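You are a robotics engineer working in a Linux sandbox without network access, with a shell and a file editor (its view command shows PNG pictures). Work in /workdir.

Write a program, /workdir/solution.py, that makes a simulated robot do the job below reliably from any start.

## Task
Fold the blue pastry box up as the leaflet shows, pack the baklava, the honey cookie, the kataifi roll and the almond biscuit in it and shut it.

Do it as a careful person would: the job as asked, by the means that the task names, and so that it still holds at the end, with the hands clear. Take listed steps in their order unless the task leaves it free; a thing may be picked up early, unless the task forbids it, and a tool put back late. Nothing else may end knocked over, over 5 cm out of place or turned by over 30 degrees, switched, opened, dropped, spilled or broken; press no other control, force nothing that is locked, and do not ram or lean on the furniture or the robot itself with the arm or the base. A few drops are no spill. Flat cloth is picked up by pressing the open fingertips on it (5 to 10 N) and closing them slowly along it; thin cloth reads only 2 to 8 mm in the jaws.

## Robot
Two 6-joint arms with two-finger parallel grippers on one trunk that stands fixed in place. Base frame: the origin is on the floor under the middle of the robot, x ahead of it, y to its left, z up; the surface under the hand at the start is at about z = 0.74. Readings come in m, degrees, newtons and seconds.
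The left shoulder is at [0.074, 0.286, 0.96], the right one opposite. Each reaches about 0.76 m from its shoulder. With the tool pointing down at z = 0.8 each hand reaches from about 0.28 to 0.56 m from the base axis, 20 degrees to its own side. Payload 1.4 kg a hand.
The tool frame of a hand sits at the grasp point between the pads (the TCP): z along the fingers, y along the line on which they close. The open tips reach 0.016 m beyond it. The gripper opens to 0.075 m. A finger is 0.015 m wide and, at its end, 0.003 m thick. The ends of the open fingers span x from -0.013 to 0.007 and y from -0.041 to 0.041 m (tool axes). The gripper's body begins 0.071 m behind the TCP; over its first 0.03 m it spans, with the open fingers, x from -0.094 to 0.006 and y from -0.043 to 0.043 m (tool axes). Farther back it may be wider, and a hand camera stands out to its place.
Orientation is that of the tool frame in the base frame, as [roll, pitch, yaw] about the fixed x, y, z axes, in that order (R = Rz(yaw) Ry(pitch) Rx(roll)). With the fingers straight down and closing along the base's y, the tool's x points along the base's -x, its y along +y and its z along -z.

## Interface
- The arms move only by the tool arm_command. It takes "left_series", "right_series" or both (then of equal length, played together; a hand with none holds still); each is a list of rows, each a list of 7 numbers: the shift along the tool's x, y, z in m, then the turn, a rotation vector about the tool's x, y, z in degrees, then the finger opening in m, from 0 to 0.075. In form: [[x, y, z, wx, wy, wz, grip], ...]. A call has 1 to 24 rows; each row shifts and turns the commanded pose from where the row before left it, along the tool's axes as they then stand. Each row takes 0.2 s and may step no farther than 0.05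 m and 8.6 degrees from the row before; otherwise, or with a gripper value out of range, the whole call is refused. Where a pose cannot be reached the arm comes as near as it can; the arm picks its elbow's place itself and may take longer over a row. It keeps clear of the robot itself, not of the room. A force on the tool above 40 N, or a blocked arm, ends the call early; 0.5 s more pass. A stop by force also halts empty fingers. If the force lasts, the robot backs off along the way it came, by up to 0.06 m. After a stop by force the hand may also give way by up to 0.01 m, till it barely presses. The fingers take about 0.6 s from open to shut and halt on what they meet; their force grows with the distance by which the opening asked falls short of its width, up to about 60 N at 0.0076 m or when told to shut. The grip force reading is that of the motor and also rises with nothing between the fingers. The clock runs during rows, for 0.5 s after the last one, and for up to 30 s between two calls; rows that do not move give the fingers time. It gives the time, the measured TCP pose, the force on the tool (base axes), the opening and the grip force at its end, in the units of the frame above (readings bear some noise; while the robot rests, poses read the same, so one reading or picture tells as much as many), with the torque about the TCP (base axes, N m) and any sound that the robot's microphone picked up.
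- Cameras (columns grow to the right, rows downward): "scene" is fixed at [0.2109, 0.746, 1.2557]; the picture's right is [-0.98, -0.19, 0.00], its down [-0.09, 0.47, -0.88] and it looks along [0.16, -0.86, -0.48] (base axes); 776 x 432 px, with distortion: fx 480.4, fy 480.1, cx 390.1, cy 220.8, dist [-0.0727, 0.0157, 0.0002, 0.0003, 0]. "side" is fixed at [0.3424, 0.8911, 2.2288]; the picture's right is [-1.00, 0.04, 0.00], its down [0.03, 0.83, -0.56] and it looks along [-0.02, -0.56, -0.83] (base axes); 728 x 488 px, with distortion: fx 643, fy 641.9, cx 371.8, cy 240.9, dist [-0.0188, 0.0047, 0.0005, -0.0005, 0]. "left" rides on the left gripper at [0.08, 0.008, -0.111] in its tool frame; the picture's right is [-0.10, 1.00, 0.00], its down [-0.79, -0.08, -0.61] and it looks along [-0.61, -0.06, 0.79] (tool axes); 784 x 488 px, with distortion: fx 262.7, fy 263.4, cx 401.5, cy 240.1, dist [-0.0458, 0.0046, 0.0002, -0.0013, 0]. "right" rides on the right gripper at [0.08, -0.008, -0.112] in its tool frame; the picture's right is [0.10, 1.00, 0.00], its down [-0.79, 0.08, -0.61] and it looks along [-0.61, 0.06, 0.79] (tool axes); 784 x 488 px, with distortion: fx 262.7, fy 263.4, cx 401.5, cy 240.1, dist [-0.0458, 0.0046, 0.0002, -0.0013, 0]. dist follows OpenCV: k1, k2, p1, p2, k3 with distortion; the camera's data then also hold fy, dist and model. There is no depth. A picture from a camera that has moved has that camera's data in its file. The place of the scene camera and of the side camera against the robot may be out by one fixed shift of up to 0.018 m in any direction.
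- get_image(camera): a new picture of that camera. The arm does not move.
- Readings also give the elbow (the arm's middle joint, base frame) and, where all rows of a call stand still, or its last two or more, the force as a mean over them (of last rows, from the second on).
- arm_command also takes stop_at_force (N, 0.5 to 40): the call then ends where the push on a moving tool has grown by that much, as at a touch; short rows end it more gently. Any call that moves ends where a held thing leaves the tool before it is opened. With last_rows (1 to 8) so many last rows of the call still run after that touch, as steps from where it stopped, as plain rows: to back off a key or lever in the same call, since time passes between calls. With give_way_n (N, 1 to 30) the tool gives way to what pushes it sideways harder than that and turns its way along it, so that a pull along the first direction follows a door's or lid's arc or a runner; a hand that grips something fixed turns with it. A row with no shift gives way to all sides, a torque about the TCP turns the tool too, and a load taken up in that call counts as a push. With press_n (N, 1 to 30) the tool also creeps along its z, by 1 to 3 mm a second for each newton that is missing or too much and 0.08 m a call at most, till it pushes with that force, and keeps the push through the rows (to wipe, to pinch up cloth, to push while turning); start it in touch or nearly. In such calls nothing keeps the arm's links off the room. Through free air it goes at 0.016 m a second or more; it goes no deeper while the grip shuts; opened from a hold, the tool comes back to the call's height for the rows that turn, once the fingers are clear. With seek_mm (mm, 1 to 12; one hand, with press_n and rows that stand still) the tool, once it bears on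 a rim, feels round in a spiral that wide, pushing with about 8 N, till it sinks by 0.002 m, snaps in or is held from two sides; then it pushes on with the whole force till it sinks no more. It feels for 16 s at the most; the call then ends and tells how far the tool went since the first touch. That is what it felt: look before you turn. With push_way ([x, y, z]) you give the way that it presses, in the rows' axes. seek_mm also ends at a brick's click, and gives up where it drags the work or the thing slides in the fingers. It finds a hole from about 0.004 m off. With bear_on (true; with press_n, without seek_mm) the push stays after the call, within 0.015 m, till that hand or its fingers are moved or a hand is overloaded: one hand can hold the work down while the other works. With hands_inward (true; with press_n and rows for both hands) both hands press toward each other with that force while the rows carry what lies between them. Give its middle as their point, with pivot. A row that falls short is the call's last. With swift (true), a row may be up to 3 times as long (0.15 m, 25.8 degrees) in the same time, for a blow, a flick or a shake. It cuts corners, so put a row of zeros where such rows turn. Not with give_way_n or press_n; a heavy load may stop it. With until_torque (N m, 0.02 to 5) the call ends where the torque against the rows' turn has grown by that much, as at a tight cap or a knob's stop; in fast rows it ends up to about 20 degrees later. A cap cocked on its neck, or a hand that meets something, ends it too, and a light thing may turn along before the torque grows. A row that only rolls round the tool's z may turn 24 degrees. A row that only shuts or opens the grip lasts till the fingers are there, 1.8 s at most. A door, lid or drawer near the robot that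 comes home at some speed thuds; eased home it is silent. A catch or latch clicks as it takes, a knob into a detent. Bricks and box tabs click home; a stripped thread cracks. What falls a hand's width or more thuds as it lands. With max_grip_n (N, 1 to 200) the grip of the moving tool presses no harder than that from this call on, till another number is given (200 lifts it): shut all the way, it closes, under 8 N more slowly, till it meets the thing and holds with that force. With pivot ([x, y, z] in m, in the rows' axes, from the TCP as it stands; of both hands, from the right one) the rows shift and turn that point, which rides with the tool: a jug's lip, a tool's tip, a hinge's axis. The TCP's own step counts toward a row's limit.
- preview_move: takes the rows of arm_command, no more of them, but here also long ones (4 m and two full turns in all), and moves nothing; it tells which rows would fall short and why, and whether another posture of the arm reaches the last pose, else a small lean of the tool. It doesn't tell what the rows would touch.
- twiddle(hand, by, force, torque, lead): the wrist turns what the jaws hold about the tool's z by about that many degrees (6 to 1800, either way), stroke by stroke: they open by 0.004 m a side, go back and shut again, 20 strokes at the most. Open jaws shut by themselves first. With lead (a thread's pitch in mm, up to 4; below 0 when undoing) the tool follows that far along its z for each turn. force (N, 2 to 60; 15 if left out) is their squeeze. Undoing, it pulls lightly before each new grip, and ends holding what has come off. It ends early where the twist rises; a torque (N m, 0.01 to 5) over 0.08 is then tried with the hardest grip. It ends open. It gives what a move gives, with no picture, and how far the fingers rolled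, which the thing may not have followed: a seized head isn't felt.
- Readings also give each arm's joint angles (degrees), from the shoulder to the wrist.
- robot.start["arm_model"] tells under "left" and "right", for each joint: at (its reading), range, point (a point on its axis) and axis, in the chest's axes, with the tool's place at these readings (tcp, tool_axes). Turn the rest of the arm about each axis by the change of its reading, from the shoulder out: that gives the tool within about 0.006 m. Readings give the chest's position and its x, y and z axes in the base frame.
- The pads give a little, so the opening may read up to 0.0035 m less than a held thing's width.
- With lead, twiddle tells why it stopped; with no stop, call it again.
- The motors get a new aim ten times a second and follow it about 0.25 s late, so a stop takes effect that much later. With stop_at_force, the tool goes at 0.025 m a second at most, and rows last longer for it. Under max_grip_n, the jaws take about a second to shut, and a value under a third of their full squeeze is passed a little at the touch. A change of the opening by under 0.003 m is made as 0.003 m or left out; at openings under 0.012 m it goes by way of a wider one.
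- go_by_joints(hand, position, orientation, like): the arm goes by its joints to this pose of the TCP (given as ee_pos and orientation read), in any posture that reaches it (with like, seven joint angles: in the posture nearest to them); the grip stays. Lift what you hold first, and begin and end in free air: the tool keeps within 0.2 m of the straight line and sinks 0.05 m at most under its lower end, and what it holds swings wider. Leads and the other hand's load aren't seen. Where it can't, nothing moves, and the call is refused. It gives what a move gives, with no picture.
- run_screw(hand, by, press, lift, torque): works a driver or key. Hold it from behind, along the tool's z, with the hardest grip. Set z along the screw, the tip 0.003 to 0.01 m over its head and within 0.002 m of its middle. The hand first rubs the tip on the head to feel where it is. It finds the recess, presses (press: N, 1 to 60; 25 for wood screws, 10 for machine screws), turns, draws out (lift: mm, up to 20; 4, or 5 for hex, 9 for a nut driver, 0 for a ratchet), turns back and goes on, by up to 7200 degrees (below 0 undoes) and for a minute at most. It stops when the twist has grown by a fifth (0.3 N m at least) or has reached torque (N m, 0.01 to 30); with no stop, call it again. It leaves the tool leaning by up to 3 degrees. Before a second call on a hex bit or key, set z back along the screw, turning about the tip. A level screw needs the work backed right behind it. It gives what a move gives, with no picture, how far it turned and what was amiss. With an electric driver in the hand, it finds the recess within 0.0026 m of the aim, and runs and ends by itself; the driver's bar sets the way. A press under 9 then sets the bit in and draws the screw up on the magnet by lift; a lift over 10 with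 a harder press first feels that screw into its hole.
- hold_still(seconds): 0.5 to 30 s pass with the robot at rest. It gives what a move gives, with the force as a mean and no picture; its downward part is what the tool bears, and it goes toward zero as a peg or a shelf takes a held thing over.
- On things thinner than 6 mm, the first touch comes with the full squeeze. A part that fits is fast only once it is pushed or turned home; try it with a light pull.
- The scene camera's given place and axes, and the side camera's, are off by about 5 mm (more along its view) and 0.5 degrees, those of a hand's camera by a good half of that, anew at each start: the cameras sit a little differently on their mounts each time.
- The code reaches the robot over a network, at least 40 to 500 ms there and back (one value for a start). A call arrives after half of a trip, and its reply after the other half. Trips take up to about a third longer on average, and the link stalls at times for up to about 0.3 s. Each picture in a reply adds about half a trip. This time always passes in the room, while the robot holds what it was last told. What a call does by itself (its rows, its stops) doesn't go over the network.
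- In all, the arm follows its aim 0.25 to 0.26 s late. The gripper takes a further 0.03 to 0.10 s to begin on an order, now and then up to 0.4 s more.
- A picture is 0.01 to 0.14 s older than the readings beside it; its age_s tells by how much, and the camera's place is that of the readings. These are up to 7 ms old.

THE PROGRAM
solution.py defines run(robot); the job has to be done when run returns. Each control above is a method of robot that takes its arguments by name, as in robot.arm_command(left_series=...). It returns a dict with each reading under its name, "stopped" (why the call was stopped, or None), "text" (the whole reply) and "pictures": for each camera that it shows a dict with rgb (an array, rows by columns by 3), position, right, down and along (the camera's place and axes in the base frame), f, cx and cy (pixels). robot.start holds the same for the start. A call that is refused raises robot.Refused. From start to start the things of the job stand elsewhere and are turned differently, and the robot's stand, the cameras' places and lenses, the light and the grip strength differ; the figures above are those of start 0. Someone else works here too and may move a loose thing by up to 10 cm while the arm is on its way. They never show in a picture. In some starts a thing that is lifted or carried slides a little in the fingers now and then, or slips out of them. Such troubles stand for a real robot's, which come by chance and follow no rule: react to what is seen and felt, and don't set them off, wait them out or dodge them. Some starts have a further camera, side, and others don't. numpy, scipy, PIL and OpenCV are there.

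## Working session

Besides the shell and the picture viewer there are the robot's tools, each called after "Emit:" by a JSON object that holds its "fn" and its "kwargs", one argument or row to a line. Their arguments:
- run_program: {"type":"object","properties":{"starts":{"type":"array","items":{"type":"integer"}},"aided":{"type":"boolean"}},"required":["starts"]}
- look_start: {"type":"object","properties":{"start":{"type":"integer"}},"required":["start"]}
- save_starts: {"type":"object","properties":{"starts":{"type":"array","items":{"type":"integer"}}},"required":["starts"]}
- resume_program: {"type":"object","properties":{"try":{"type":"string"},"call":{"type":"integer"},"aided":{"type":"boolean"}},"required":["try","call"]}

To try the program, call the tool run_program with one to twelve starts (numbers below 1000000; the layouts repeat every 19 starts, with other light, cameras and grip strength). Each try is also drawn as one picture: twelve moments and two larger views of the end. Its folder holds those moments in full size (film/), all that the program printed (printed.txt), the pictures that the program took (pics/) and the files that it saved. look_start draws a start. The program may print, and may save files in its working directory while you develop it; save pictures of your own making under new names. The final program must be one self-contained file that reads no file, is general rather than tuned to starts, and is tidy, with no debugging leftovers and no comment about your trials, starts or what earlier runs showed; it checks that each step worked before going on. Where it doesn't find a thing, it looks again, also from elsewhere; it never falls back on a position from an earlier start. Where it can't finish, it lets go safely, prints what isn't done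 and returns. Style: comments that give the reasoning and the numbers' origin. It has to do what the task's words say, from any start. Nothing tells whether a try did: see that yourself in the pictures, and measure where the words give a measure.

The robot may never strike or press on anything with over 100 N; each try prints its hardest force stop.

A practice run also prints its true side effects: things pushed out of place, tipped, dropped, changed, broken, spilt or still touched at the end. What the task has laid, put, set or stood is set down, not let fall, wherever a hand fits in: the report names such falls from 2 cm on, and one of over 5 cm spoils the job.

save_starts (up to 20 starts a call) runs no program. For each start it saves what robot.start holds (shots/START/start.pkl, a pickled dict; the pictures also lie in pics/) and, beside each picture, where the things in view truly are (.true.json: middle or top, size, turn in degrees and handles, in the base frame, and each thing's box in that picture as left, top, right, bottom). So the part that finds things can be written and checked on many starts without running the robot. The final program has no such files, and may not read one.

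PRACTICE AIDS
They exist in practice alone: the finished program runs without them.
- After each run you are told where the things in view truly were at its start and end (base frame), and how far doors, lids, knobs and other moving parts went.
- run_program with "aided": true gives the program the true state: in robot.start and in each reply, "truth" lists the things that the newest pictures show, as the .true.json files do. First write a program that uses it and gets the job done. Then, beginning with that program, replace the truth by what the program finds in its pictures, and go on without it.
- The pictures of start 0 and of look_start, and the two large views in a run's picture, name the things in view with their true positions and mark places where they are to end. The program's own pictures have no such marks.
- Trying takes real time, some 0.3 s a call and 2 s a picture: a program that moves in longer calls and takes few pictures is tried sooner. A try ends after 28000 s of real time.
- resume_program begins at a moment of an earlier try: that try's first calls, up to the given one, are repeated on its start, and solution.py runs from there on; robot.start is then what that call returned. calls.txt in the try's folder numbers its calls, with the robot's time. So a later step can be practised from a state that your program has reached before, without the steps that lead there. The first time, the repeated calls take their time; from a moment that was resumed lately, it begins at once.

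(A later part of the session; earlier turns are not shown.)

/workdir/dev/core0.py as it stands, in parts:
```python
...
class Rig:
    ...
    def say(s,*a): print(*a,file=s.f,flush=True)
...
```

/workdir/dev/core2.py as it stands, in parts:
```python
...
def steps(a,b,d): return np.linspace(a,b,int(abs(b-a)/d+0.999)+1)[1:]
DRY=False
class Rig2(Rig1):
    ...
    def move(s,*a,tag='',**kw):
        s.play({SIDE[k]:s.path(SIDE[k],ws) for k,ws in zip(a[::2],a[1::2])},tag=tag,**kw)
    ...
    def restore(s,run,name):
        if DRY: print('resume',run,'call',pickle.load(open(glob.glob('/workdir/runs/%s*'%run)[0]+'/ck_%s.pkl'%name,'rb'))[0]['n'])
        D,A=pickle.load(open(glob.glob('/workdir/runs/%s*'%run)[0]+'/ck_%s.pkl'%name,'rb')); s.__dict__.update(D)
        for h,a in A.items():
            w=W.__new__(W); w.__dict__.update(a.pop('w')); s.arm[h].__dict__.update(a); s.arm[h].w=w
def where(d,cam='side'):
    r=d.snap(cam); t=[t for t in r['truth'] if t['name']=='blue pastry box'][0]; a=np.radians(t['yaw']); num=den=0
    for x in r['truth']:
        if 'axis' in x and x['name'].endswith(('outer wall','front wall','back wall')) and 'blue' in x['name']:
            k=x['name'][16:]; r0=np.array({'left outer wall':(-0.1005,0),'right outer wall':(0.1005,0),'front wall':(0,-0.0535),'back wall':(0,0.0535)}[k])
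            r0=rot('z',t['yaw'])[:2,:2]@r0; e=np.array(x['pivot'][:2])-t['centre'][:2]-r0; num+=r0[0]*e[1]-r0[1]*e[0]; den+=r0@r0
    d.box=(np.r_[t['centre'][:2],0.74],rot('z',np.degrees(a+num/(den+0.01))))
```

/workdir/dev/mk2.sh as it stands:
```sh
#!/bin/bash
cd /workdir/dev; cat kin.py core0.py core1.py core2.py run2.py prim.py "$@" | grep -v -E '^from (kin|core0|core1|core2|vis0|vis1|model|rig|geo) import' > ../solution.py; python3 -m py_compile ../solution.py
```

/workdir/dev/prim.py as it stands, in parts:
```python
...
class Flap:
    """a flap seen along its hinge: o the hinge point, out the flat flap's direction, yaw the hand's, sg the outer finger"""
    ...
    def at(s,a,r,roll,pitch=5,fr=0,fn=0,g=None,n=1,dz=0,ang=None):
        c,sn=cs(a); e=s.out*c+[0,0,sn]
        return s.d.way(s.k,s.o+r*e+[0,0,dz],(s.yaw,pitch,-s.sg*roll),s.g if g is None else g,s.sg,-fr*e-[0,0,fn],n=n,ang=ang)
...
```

```bash
cd /workdir/dev; cat > e23.py <<'E'
def body(d):
    d.restore('043','h')
    for g,pitch,roll,push,b0,b1,da,ff in((0.035,5,4,4,1.5,3,8,1),(0.035,5,4,3.5,1.5,1.5,8,1),(0.035,5,4,3.5,1,2,5,1),(0.035,5,4,3.5,2,2,12,1),(0.035,5,6,3,1.5,2.5,8,2),(0,3,0,3.5,1.5,2,8,1),(0.035,10,4,3.5,0.5,1.5,8,1.5)):
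        where(d); f=Flap(d,1,(0.028,-0.0535),(0,-1),0.0496+(0.003 if g==0 else 0),g)
        P=lambda a,r,fr=0,fn=0,n=1,dz=0: f.at(a,r,roll,pitch,fr,fn,n=n,dz=dz-0.0008)
        d.say('---',g,pitch,roll,push,b0,b1,da,ff); L=f.L
        d.move(1,[P(0,L+0.003,dz=0.02),P(0,L+0.003,dz=0.007),P(0,L+0.003,n=2),P(0,L+0.003,0,3),P(0,L-0.002,push,2.5,4)],tag='push')
        d.move(1,[P(0,L-0.002,b0,0.5)]+[P(a,L-0.002,b0+(b1-b0)*a/32,-ff*(0.6+a/35)) for a in steps(0,32,da)],tag='lift')
        d.move(1,[P(32,L+0.01,0)],tag='off')
        if DRY or d.truth['blue pastry box front wall']['now']>2:
            d.move(1,[P(0,L,dz=0.04),P(0,L-0.006,dz=0.03),P(0,L-0.006,dz=0.008),P(0,L-0.006,0,3,2,dz=0.002),P(0,L-0.006,0,3,5,dz=0.002),P(0,L,dz=0.02)],tag='flat')
E
./mk2.sh e23.py; python3 dry2.py | cut -c1-100 | head -3
```

```text
resume 043 call 23
push (10): cmd 8 body f-1_3 9;
lift (5): hands 26 body f-1_3 4; cmd 22 fore f-1_3 4;
```

Emit:
{"fn": "resume_program", "kwargs": {
  "try": "043_start18",
  "call": 23,
  "aided": true
}}

```text
start 18: the program ran to its end; ended at 81 s after 28 calls; force stops 0; side effects: sweet box is still touched; picture: runs/045_start18/film.png
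truly, at the start (base frame, m): blue pastry box middle [0.408, -0.043, 0.741], turned -97.0 degrees; baklava middle [0.404, 0.317, 0.759], turned -5.0 degrees; blue pastry box inside top [0.412, -0.043, 0.742], turned -97.0 degrees; honey cookie middle [0.416, 0.392, 0.759], turned -12.0 degrees; kataifi roll middle [0.54, -0.393, 0.759], turned -2.0 degrees; almond biscuit middle [0.536, -0.318, 0.759], turned 5.0 degrees; blue pastry box right front ear middle [0.316, -0.153, 0.741], turned to -0.0 degrees (shut 90.0, open 0.0); blue pastry box right outer wall middle [0.392, -0.168, 0.741], turned to 0.0 degrees (shut 90.0, open 0.0); blue pastry box front wall middle [0.331, -0.033, 0.741], turned to 0.0 degrees (shut 90.0, open 0.0); blue pastry box right wall top middle [0.388, -0.195, 0.741], turned to 0.0 degrees (shut 90.0, open 0.0); blue pastry box left front ear middle [0.348, 0.088, 0.741], turned to -0.0 degrees (shut 90.0, open 0.0); blue pastry box right inner wall middle [0.385, -0.221, 0.741], turned to 0.0 degrees (shut 90.0, open 0.0); blue pastry box right back ear middle [0.469, -0.173, 0.741], turned to 0.0 degrees (shut 90.0, open 0.0); blue pastry box left outer wall middle [0.424, 0.082, 0.741], turned to 0.0 degrees (shut 90.0, open 0.0); blue pastry box left wall top middle [0.428, 0.109, 0.741], turned to 0.0 degrees (shut 90.0, open 0.0); blue pastry box back wall middle [0.486, -0.053, 0.741], turned to -0.0 degrees (shut 90.0, open 0.0)
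truly, at the end (base frame, m): blue pastry box middle [0.408, -0.045, 0.741], turned -98.0 degrees; baklava middle [0.404, 0.317, 0.759], turned -5.0 degrees; blue pastry box inside top [0.412, -0.045, 0.742], turned -98.0 degrees; honey cookie middle [0.416, 0.392, 0.759], turned -12.0 degrees; kataifi roll middle [0.54, -0.393, 0.759], turned -2.0 degrees; almond biscuit middle [0.536, -0.318, 0.759], turned 5.0 degrees; blue pastry box back wall middle [0.48, -0.054, 0.758], turned to 41.2 degrees (shut 90.0, open 0.0); blue pastry box front wall middle [0.331, -0.034, 0.741], turned to 1.1 degrees (shut 90.0, open 0.0); blue pastry box left back ear middle [0.495, 0.066, 0.756], turned to 0.0 degrees (shut 90.0, open 0.0); blue pastry box left outer wall middle [0.425, 0.08, 0.741], turned to 0.3 degrees (shut 90.0, open 0.0); blue pastry box right front ear middle [0.316, -0.155, 0.741], turned to 0.0 degrees (shut 90.0, open 0.0); blue pastry box lid middle [0.538, -0.062, 0.808], turned to -1.2 degrees (shut 90.0, open 0.0); blue pastry box left wall top middle [0.429, 0.107, 0.741], turned to -0.0 degrees (shut 90.0, open 0.0); blue pastry box left lid wing middle [0.555, 0.047, 0.809], turned to 0.1 degrees (shut 90.0, open 0.0); blue pastry box right outer wall middle [0.391, -0.169, 0.741], turned to 0.0 degrees (shut 90.0, open 0.0); blue pastry box left front ear middle [0.348, 0.086, 0.742], turned to 0.3 degrees (shut 90.0, open 0.0)
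truly, parts that move: blue pastry box right front ear turns from 90 (shut) to 0 (open) degrees: -0 at the start, -0 to -0 on the way, 0 at the end; blue pastry box right outer wall turns from 90 (shut) to 0 (open) degrees: 0 at the start, 0 to 0 on the way, 0 at the end; blue pastry box front wall turns from 90 (shut) to 0 (open) degrees: 0 at the start, 0 to 1.1 on the way, 1.1 at the end; blue pastry box right wall top turns from 90 (shut) to 0 (open) degrees: 0 at the start, 0 to 0 on the way, -0 at the end; blue pastry box left front ear turns from 90 (shut) to 0 (open) degrees: -0 at the start, -0 to 0.3 on the way, 0.3 at the end; blue pastry box right inner wall turns from 90 (shut) to 0 (open) degrees: 0 at the start, 0 to 0 on the way, -0 at the end; blue pastry box right back ear turns from 90 (shut) to 0 (open) degrees: 0 at the start, 0 to 54 on the way, 34.3 at the end; blue pastry box left outer wall turns from 90 (shut) to 0 (open) degrees: 0 at the start, 0 to 0.3 on the way, 0.3 at the end
```

```bash
cd /workdir/dev; cat ../runs/045*/log.txt | grep -v snap | sed 's/bw=[34].//; s/rbe=34//' | cut -c1-250
```

```text
--- 0.035 5 4 4 1.5 3 8 1
25 push r [ 29 -99  -1] e [ 1  2 -1] F [ 1 -5  3] w36  
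26 lift r [ 21 -80  25] e [-7 14  0] F [ 2 -1 -1] w36  
27 off r [  30 -101   31] e [2 3 0] F [-3  2 -2] w36  
--- 0.035 5 4 3.5 1.5 1.5 8 1
29 push r [ 29 -99  -1] e [ 1  2 -1] F [ 0 -4  3] w36  
30 lift r [ 24 -88  25] e [-4  6  0] F [ 1 -1  0] w36  
31 off r [  29 -101   32] e [1 3 0] F [-3  3 -2] w36  
--- 0.035 5 4 3.5 1 2 5 1
33 push r [  29 -100   -1] e [ 1  2 -1] F [ 0 -2  2] w36  
34 lift r [ 23 -86  26] e [-5  8  1] F [-1  0 -1] w36  
35 off r [  29 -100   32] e [1 4 1] F [-4  2  0] w36  
--- 0.035 5 4 3.5 2 2 12 1
37 push r [ 28 -99  -1] e [ 0  2 -1] F [ 3 -6  3] w36  
38 lift r [ 21 -86  26] e [-7  8  1] F [ 0 -1 -2] w36  
39 off r [  28 -101   32] e [0 3 0] F [-3  3 -1] w36  
--- 0.035 5 6 3 1.5 2.5 8 2
41 push r [ 28 -99  -1] e [ 0  2 -1] F [-1 -4  2] w36  
42 lift r [ 20 -83  29] e [-8 11  4] F [-1 -1 -1] w36  
43 off r [  30 -101   32] e [2 3 1] F [-3  3 -1] w36  
--- 0 3 0 3.5 1.5 2 8 1
45 push r [  28 -102   -2] e [ 0  2 -2] F [ 3 -6  3] w0  
46 lift r [ 22 -89  28] e [-6  7  1] F [ 0 -1 -2] w0  
47 off r [  29 -105   33] e [1 2 0] F [-3  2 -1] w0  
--- 0.035 10 4 3.5 0.5 1.5 8 1.5
49 push r [  26 -100   -1] e [-2  1 -1] F [ 2 -5  1] w36  
50 lift r [ 23 -87  28] e [-5  7  3] F [ 0 -1 -1] w36  
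51 off r [  29 -102   30] e [ 1  2 -1] F [0 0 0] w36  
```

```bash
cd /workdir/dev; cat > e23.py <<'E'
def body(d):
    d.restore('043','h')
    for g,pitch,roll,push,b0,b1,da,ff in((0.035,5,4,4,1.5,2,1.5,0),(0.035,5,4,4.5,3,3,1.5,0),(0.035,5,7,4,2,2,1.5,0),(0.035,5,4,4,2.2,2.2,3,0),(0,3,0,4,2,2,1.5,0),(0.035,0,10,4,2,2,1.5,0)):
        where(d); f=Flap(d,1,(0.028,-0.0535),(0,-1),0.0496+(0.003 if g==0 else 0),g)
        P=lambda a,r,fr=0,fn=0,n=1,dz=0: f.at(a,r,roll,pitch,fr,fn,n=n,dz=dz-0.0008)
        d.say('---',g,pitch,roll,push,b0,b1,da,ff); L=f.L
        d.move(1,[P(0,L+0.003,dz=0.02),P(0,L+0.003,dz=0.007),P(0,L+0.003,n=2),P(0,L+0.003,0,3),P(0,L-0.002,push,2.5,4)],tag='push')
        d.move(1,[P(0,L-0.002,b0,1),P(0,L-0.002,b0,0)]+[P(a,L-0.002,b0) for a in steps(0,12,da)],tag='lift')
        d.move(1,[P(a,L-0.002,b1) for a in steps(12,24,da*1.5)],tag='lift')
        d.move(1,[P(a,L-0.002,b1) for a in steps(24,38,da*1.5)],tag='lift')
        d.move(1,[P(36,L+0.01,0)],tag='off')
        if DRY or d.truth['blue pastry box front wall']['now']>2:
            d.move(1,[P(0,L,dz=0.04),P(0,L-0.006,dz=0.03),P(0,L-0.006,dz=0.008),P(0,L-0.006,0,3,2,dz=0.002),P(0,L-0.006,0,3,5,dz=0.002),P(0,L,dz=0.02)],tag='flat')
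E
./mk2.sh e23.py; python3 dry2.py | cut -c1-100 | head -1
```

```text
resume 043 call 23
```

Emit:
{"fn": "resume_program", "kwargs": {
  "try": "043_start18",
  "call": 23,
  "aided": true
}}

```text
start 18: the program ran to its end; ended at 102 s after 36 calls; force stops 0; side effects: sweet box is still touched; picture: runs/046_start18/film.png
truly, at the start (base frame, m): blue pastry box middle [0.408, -0.043, 0.741], turned -97.0 degrees; baklava middle [0.404, 0.317, 0.759], turned -5.0 degrees; blue pastry box inside top [0.412, -0.043, 0.742], turned -97.0 degrees; honey cookie middle [0.416, 0.392, 0.759], turned -12.0 degrees; kataifi roll middle [0.54, -0.393, 0.759], turned -2.0 degrees; almond biscuit middle [0.536, -0.318, 0.759], turned 5.0 degrees; blue pastry box right front ear middle [0.316, -0.153, 0.741], turned to -0.0 degrees (shut 90.0, open 0.0); blue pastry box right outer wall middle [0.392, -0.168, 0.741], turned to 0.0 degrees (shut 90.0, open 0.0); blue pastry box front wall middle [0.331, -0.033, 0.741], turned to 0.0 degrees (shut 90.0, open 0.0); blue pastry box right wall top middle [0.388, -0.195, 0.741], turned to 0.0 degrees (shut 90.0, open 0.0); blue pastry box left front ear middle [0.348, 0.088, 0.741], turned to -0.0 degrees (shut 90.0, open 0.0); blue pastry box right inner wall middle [0.385, -0.221, 0.741], turned to 0.0 degrees (shut 90.0, open 0.0); blue pastry box right back ear middle [0.469, -0.173, 0.741], turned to 0.0 degrees (shut 90.0, open 0.0); blue pastry box left outer wall middle [0.424, 0.082, 0.741], turned to 0.0 degrees (shut 90.0, open 0.0); blue pastry box left wall top middle [0.428, 0.109, 0.741], turned to 0.0 degrees (shut 90.0, open 0.0); blue pastry box back wall middle [0.486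, -0.053, 0.741], turned to -0.0 degrees (shut 90.0, open 0.0)
truly, at the end (base frame, m): blue pastry box middle [0.409, -0.045, 0.741], turned -97.0 degrees; baklava middle [0.404, 0.317, 0.759], turned -5.0 degrees; blue pastry box inside top [0.413, -0.046, 0.742], turned -97.0 degrees; honey cookie middle [0.416, 0.392, 0.759], turned -12.0 degrees; kataifi roll middle [0.54, -0.393, 0.759], turned -2.0 degrees; almond biscuit middle [0.536, -0.318, 0.759], turned 5.0 degrees; blue pastry box back wall middle [0.482, -0.055, 0.756], turned to 37.8 degrees (shut 90.0, open 0.0); blue pastry box front wall middle [0.332, -0.035, 0.741], turned to 0.5 degrees (shut 90.0, open 0.0); blue pastry box left back ear middle [0.496, 0.066, 0.755], turned to 0.0 degrees (shut 90.0, open 0.0); blue pastry box left outer wall middle [0.425, 0.08, 0.741], turned to 0.1 degrees (shut 90.0, open 0.0); blue pastry box right front ear middle [0.318, -0.156, 0.741], turned to -0.0 degrees (shut 90.0, open 0.0); blue pastry box lid middle [0.543, -0.062, 0.804], turned to 0.0 degrees (shut 90.0, open 0.0); blue pastry box left wall top middle [0.429, 0.107, 0.741], turned to -0.0 degrees (shut 90.0, open 0.0); blue pastry box left lid wing middle [0.558, 0.047, 0.805], turned to 0.1 degrees (shut 90.0, open 0.0); blue pastry box right outer wall middle [0.393, -0.17, 0.741], turned to 0.2 degrees (shut 90.0, open 0.0); blue pastry box left front ear middle [0.348, 0.085, 0.741], turned to 0.2 degrees (shut 90.0, open 0.0)
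truly, parts that move: blue pastry box right front ear turns from 90 (shut) to 0 (open) degrees: -0 at the start, -0 to -0 on the way, -0 at the end; blue pastry box right outer wall turns from 90 (shut) to 0 (open) degrees: 0 at the start, 0 to 0.2 on the way, 0.2 at the end; blue pastry box front wall turns from 90 (shut) to 0 (open) degrees: 0 at the start, 0 to 10.7 on the way, 0.5 at the end; blue pastry box right wall top turns from 90 (shut) to 0 (open) degrees: 0 at the start, 0 to 0 on the way, -0 at the end; blue pastry box left front ear turns from 90 (shut) to 0 (open) degrees: -0 at the start, -0 to 0.3 on the way, 0.2 at the end; blue pastry box right inner wall turns from 90 (shut) to 0 (open) degrees: 0 at the start, 0 to 0 on the way, -0 at the end; blue pastry box right back ear turns from 90 (shut) to 0 (open) degrees: 0 at the start, 0 to 54 on the way, 34.3 at the end; blue pastry box left outer wall turns from 90 (shut) to 0 (open) degrees: 0 at the start, 0 to 0.3 on the way, 0.1 at the end
```

```bash
cd /workdir/dev; cat ../runs/046*/log.txt | grep -v snap | sed 's/bw=[34].//; s/rbe=34//' | cut -c1-250
```

```text
--- 0.035 5 4 4 1.5 2 1.5 0
25 push r [ 30 -99  -1] e [ 2  2 -1] F [ 2 -6  4] w36  
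26 lift r [ 24 -94   9] e [-4  6 -1] F [ 0 -1 -3] w36  
27 lift r [ 24 -88  18] e [-4  9 -1] F [ 0 -1 -1] w36  
28 lift r [ 25 -83  27] e [-3  8 -2] F [ 0  0 -2] w36  
29 off r [ 29 -98  34] e [ 1  4 -1] F [-1  2  0] w36  
--- 0.035 5 4 4.5 3 3 1.5 0
31 push r [ 29 -99  -1] e [ 1  2 -1] F [ 2 -7  4] w36  
32 lift r [ 23 -87  11] e [-5 13  1] F [0 1 0] w36  
33 lift r [ 23 -80  19] e [-5 17  0] F [-2  1 -1] w36  
34 lift r [ 24 -78  27] e [-4 13 -3] F [-1 -1  0] w36  
35 off r [ 29 -99  34] e [ 1  3 -1] F [-3  2 -2] w36  
--- 0.035 5 7 4 2 2 1.5 0
37 push r [ 28 -99  -1] e [ 0  3 -1] F [ 2 -6  2] w36  
38 lift r [ 28 -99   6] e [ 0  1 -4] F [-1 -1 -3] w36  box(0.408 -0.045 0.741 y-98 t0) fw=8 
39 lift r [ 27 -99  14] e [-1 -2 -5] F [ 0 -3 -2] w36  box(0.409 -0.045 0.744 y-98 t3) fw=10 
40 lift r [ 28 -98  23] e [ 0 -7 -7] F [ 0 -3 -4] w36  box(0.409 -0.045 0.746 y-97 t6) fw=11 
41 off r [  28 -100   36] e [0 2 1] F [-2  1 -1] w36  box(0.409 -0.045 0.741 y-97 t0) 
--- 0.035 5 4 4 2.2 2.2 3 0
43 push r [  26 -100   -1] e [-2  1 -1] F [ 2 -6  2] w36  
44 lift r [ 23 -89  11] e [-5 11  1] F [ 1 -2  0] w36  
45 lift r [ 23 -87  18] e [-5 10 -1] F [-1 -1 -1] w36  
46 lift r [ 25 -82  27] e [-3  9 -2] F [0 0 0] w36  
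47 off r [  30 -100   35] e [2 2 0] F [-3  3 -1] w36  
--- 0 3 0 4 2 2 1.5 0
49 push r [  27 -101   -1] e [-1  3 -1] F [ 2 -6  1] w0  
50 lift r [ 23 -96  10] e [-5  7  0] F [-1  0  0] w0  
51 lift r [ 24 -89  19] e [-4 10 -1] F [-2  1 -1] w0  
52 lift r [ 23 -85  31] e [-5  8  0] F [ 1 -2  0] w0  
53 off r [  29 -102   37] e [1 2 0] F [-1  2 -1] w0  
--- 0.035 0 10 4 2 2 1.5 0
55 push r [ 27 -99  -1] e [-1  2 -1] F [ 1 -4  2] w36  
56 lift r [ 25 -93   8] e [-3  7 -1] F [ 0  0 -1] w36  
57 lift r [ 24 -87  19] e [-4 10  0] F [-1 -1  0] w36  
58 lift r [ 24 -83  29] e [-4  8 -1] F [ 2 -1 -1] w36  
59 off r [ 28 -99  34] e [ 0  3 -1] F [-4  2 -1] w36  
```

```bash
cd /workdir; ls; ls dev; ls runs | tail -8; wc -l dev/*.py
```

```text
__pycache__
dev
pics
runs
shots
solution.py
start0
util_view.py
v
base0.py
base1.py
cal.pkl
cal0.py
cal1.py
carve.py
carve2.py
core0.py
core1.py
core2.py
dry.py
dry2.py
e1.py
e10.py
e11.py
e12.py
e13.py
e14.py
e15.py
e16.py
e17.py
e18.py
e19.py
e2.py
e20.py
e21.py
e22.py
e23.py
e3.py
e4.py
e5.py
e6.py
e7.py
e8.py
e9.py
fit0.py
fit1.py
fr1.py
geo.py
k0.py
kin.py
lag0.py
mean.npy
mk.sh
mk2.sh
mkcal.py
o1.py
opt.py
par18.pkl
pics.py
prim.py
pv.py
reach.py
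run18.py
run2.py
sheet.py
top.py
vis0.py
zoom.py
039_start18
040_start18
041_start18
042_start18
043_start18
044_start18
045_start18
046_start18
   41 dev/base0.py
   60 dev/base1.py
   20 dev/cal0.py
   52 dev/cal1.py
   23 dev/carve.py
   14 dev/carve2.py
  108 dev/core0.py
   83 dev/core1.py
   42 dev/core2.py
   30 dev/dry.py
   42 dev/dry2.py
   15 dev/e1.py
   27 dev/e10.py
    8 dev/e11.py
   14 dev/e12.py
   18 dev/e13.py
   16 dev/e14.py
   24 dev/e15.py
   25 dev/e16.py
   20 dev/e17.py
   36 dev/e18.py
   27 dev/e19.py
   17 dev/e2.py
   34 dev/e20.py
   17 dev/e21.py
    4 dev/e22.py
   13 dev/e23.py
   27 dev/e3.py
   23 dev/e4.py
   15 dev/e5.py
   23 dev/e6.py
   24 dev/e7.py
   19 dev/e8.py
   26 dev/e9.py
   68 dev/fit0.py
   50 dev/fit1.py
   22 dev/fr1.py
   81 dev/geo.py
   14 dev/k0.py
   40 dev/kin.py
    9 dev/lag0.py
   17 dev/mkcal.py
   19 dev/o1.py
   23 dev/opt.py
   12 dev/pics.py
   47 dev/prim.py
   17 dev/pv.py
   17 dev/reach.py
   24 dev/run18.py
    6 dev/run2.py
    8 dev/sheet.py
   11 dev/top.py
   22 dev/vis0.py
   10 dev/zoom.py
 1504 total
```

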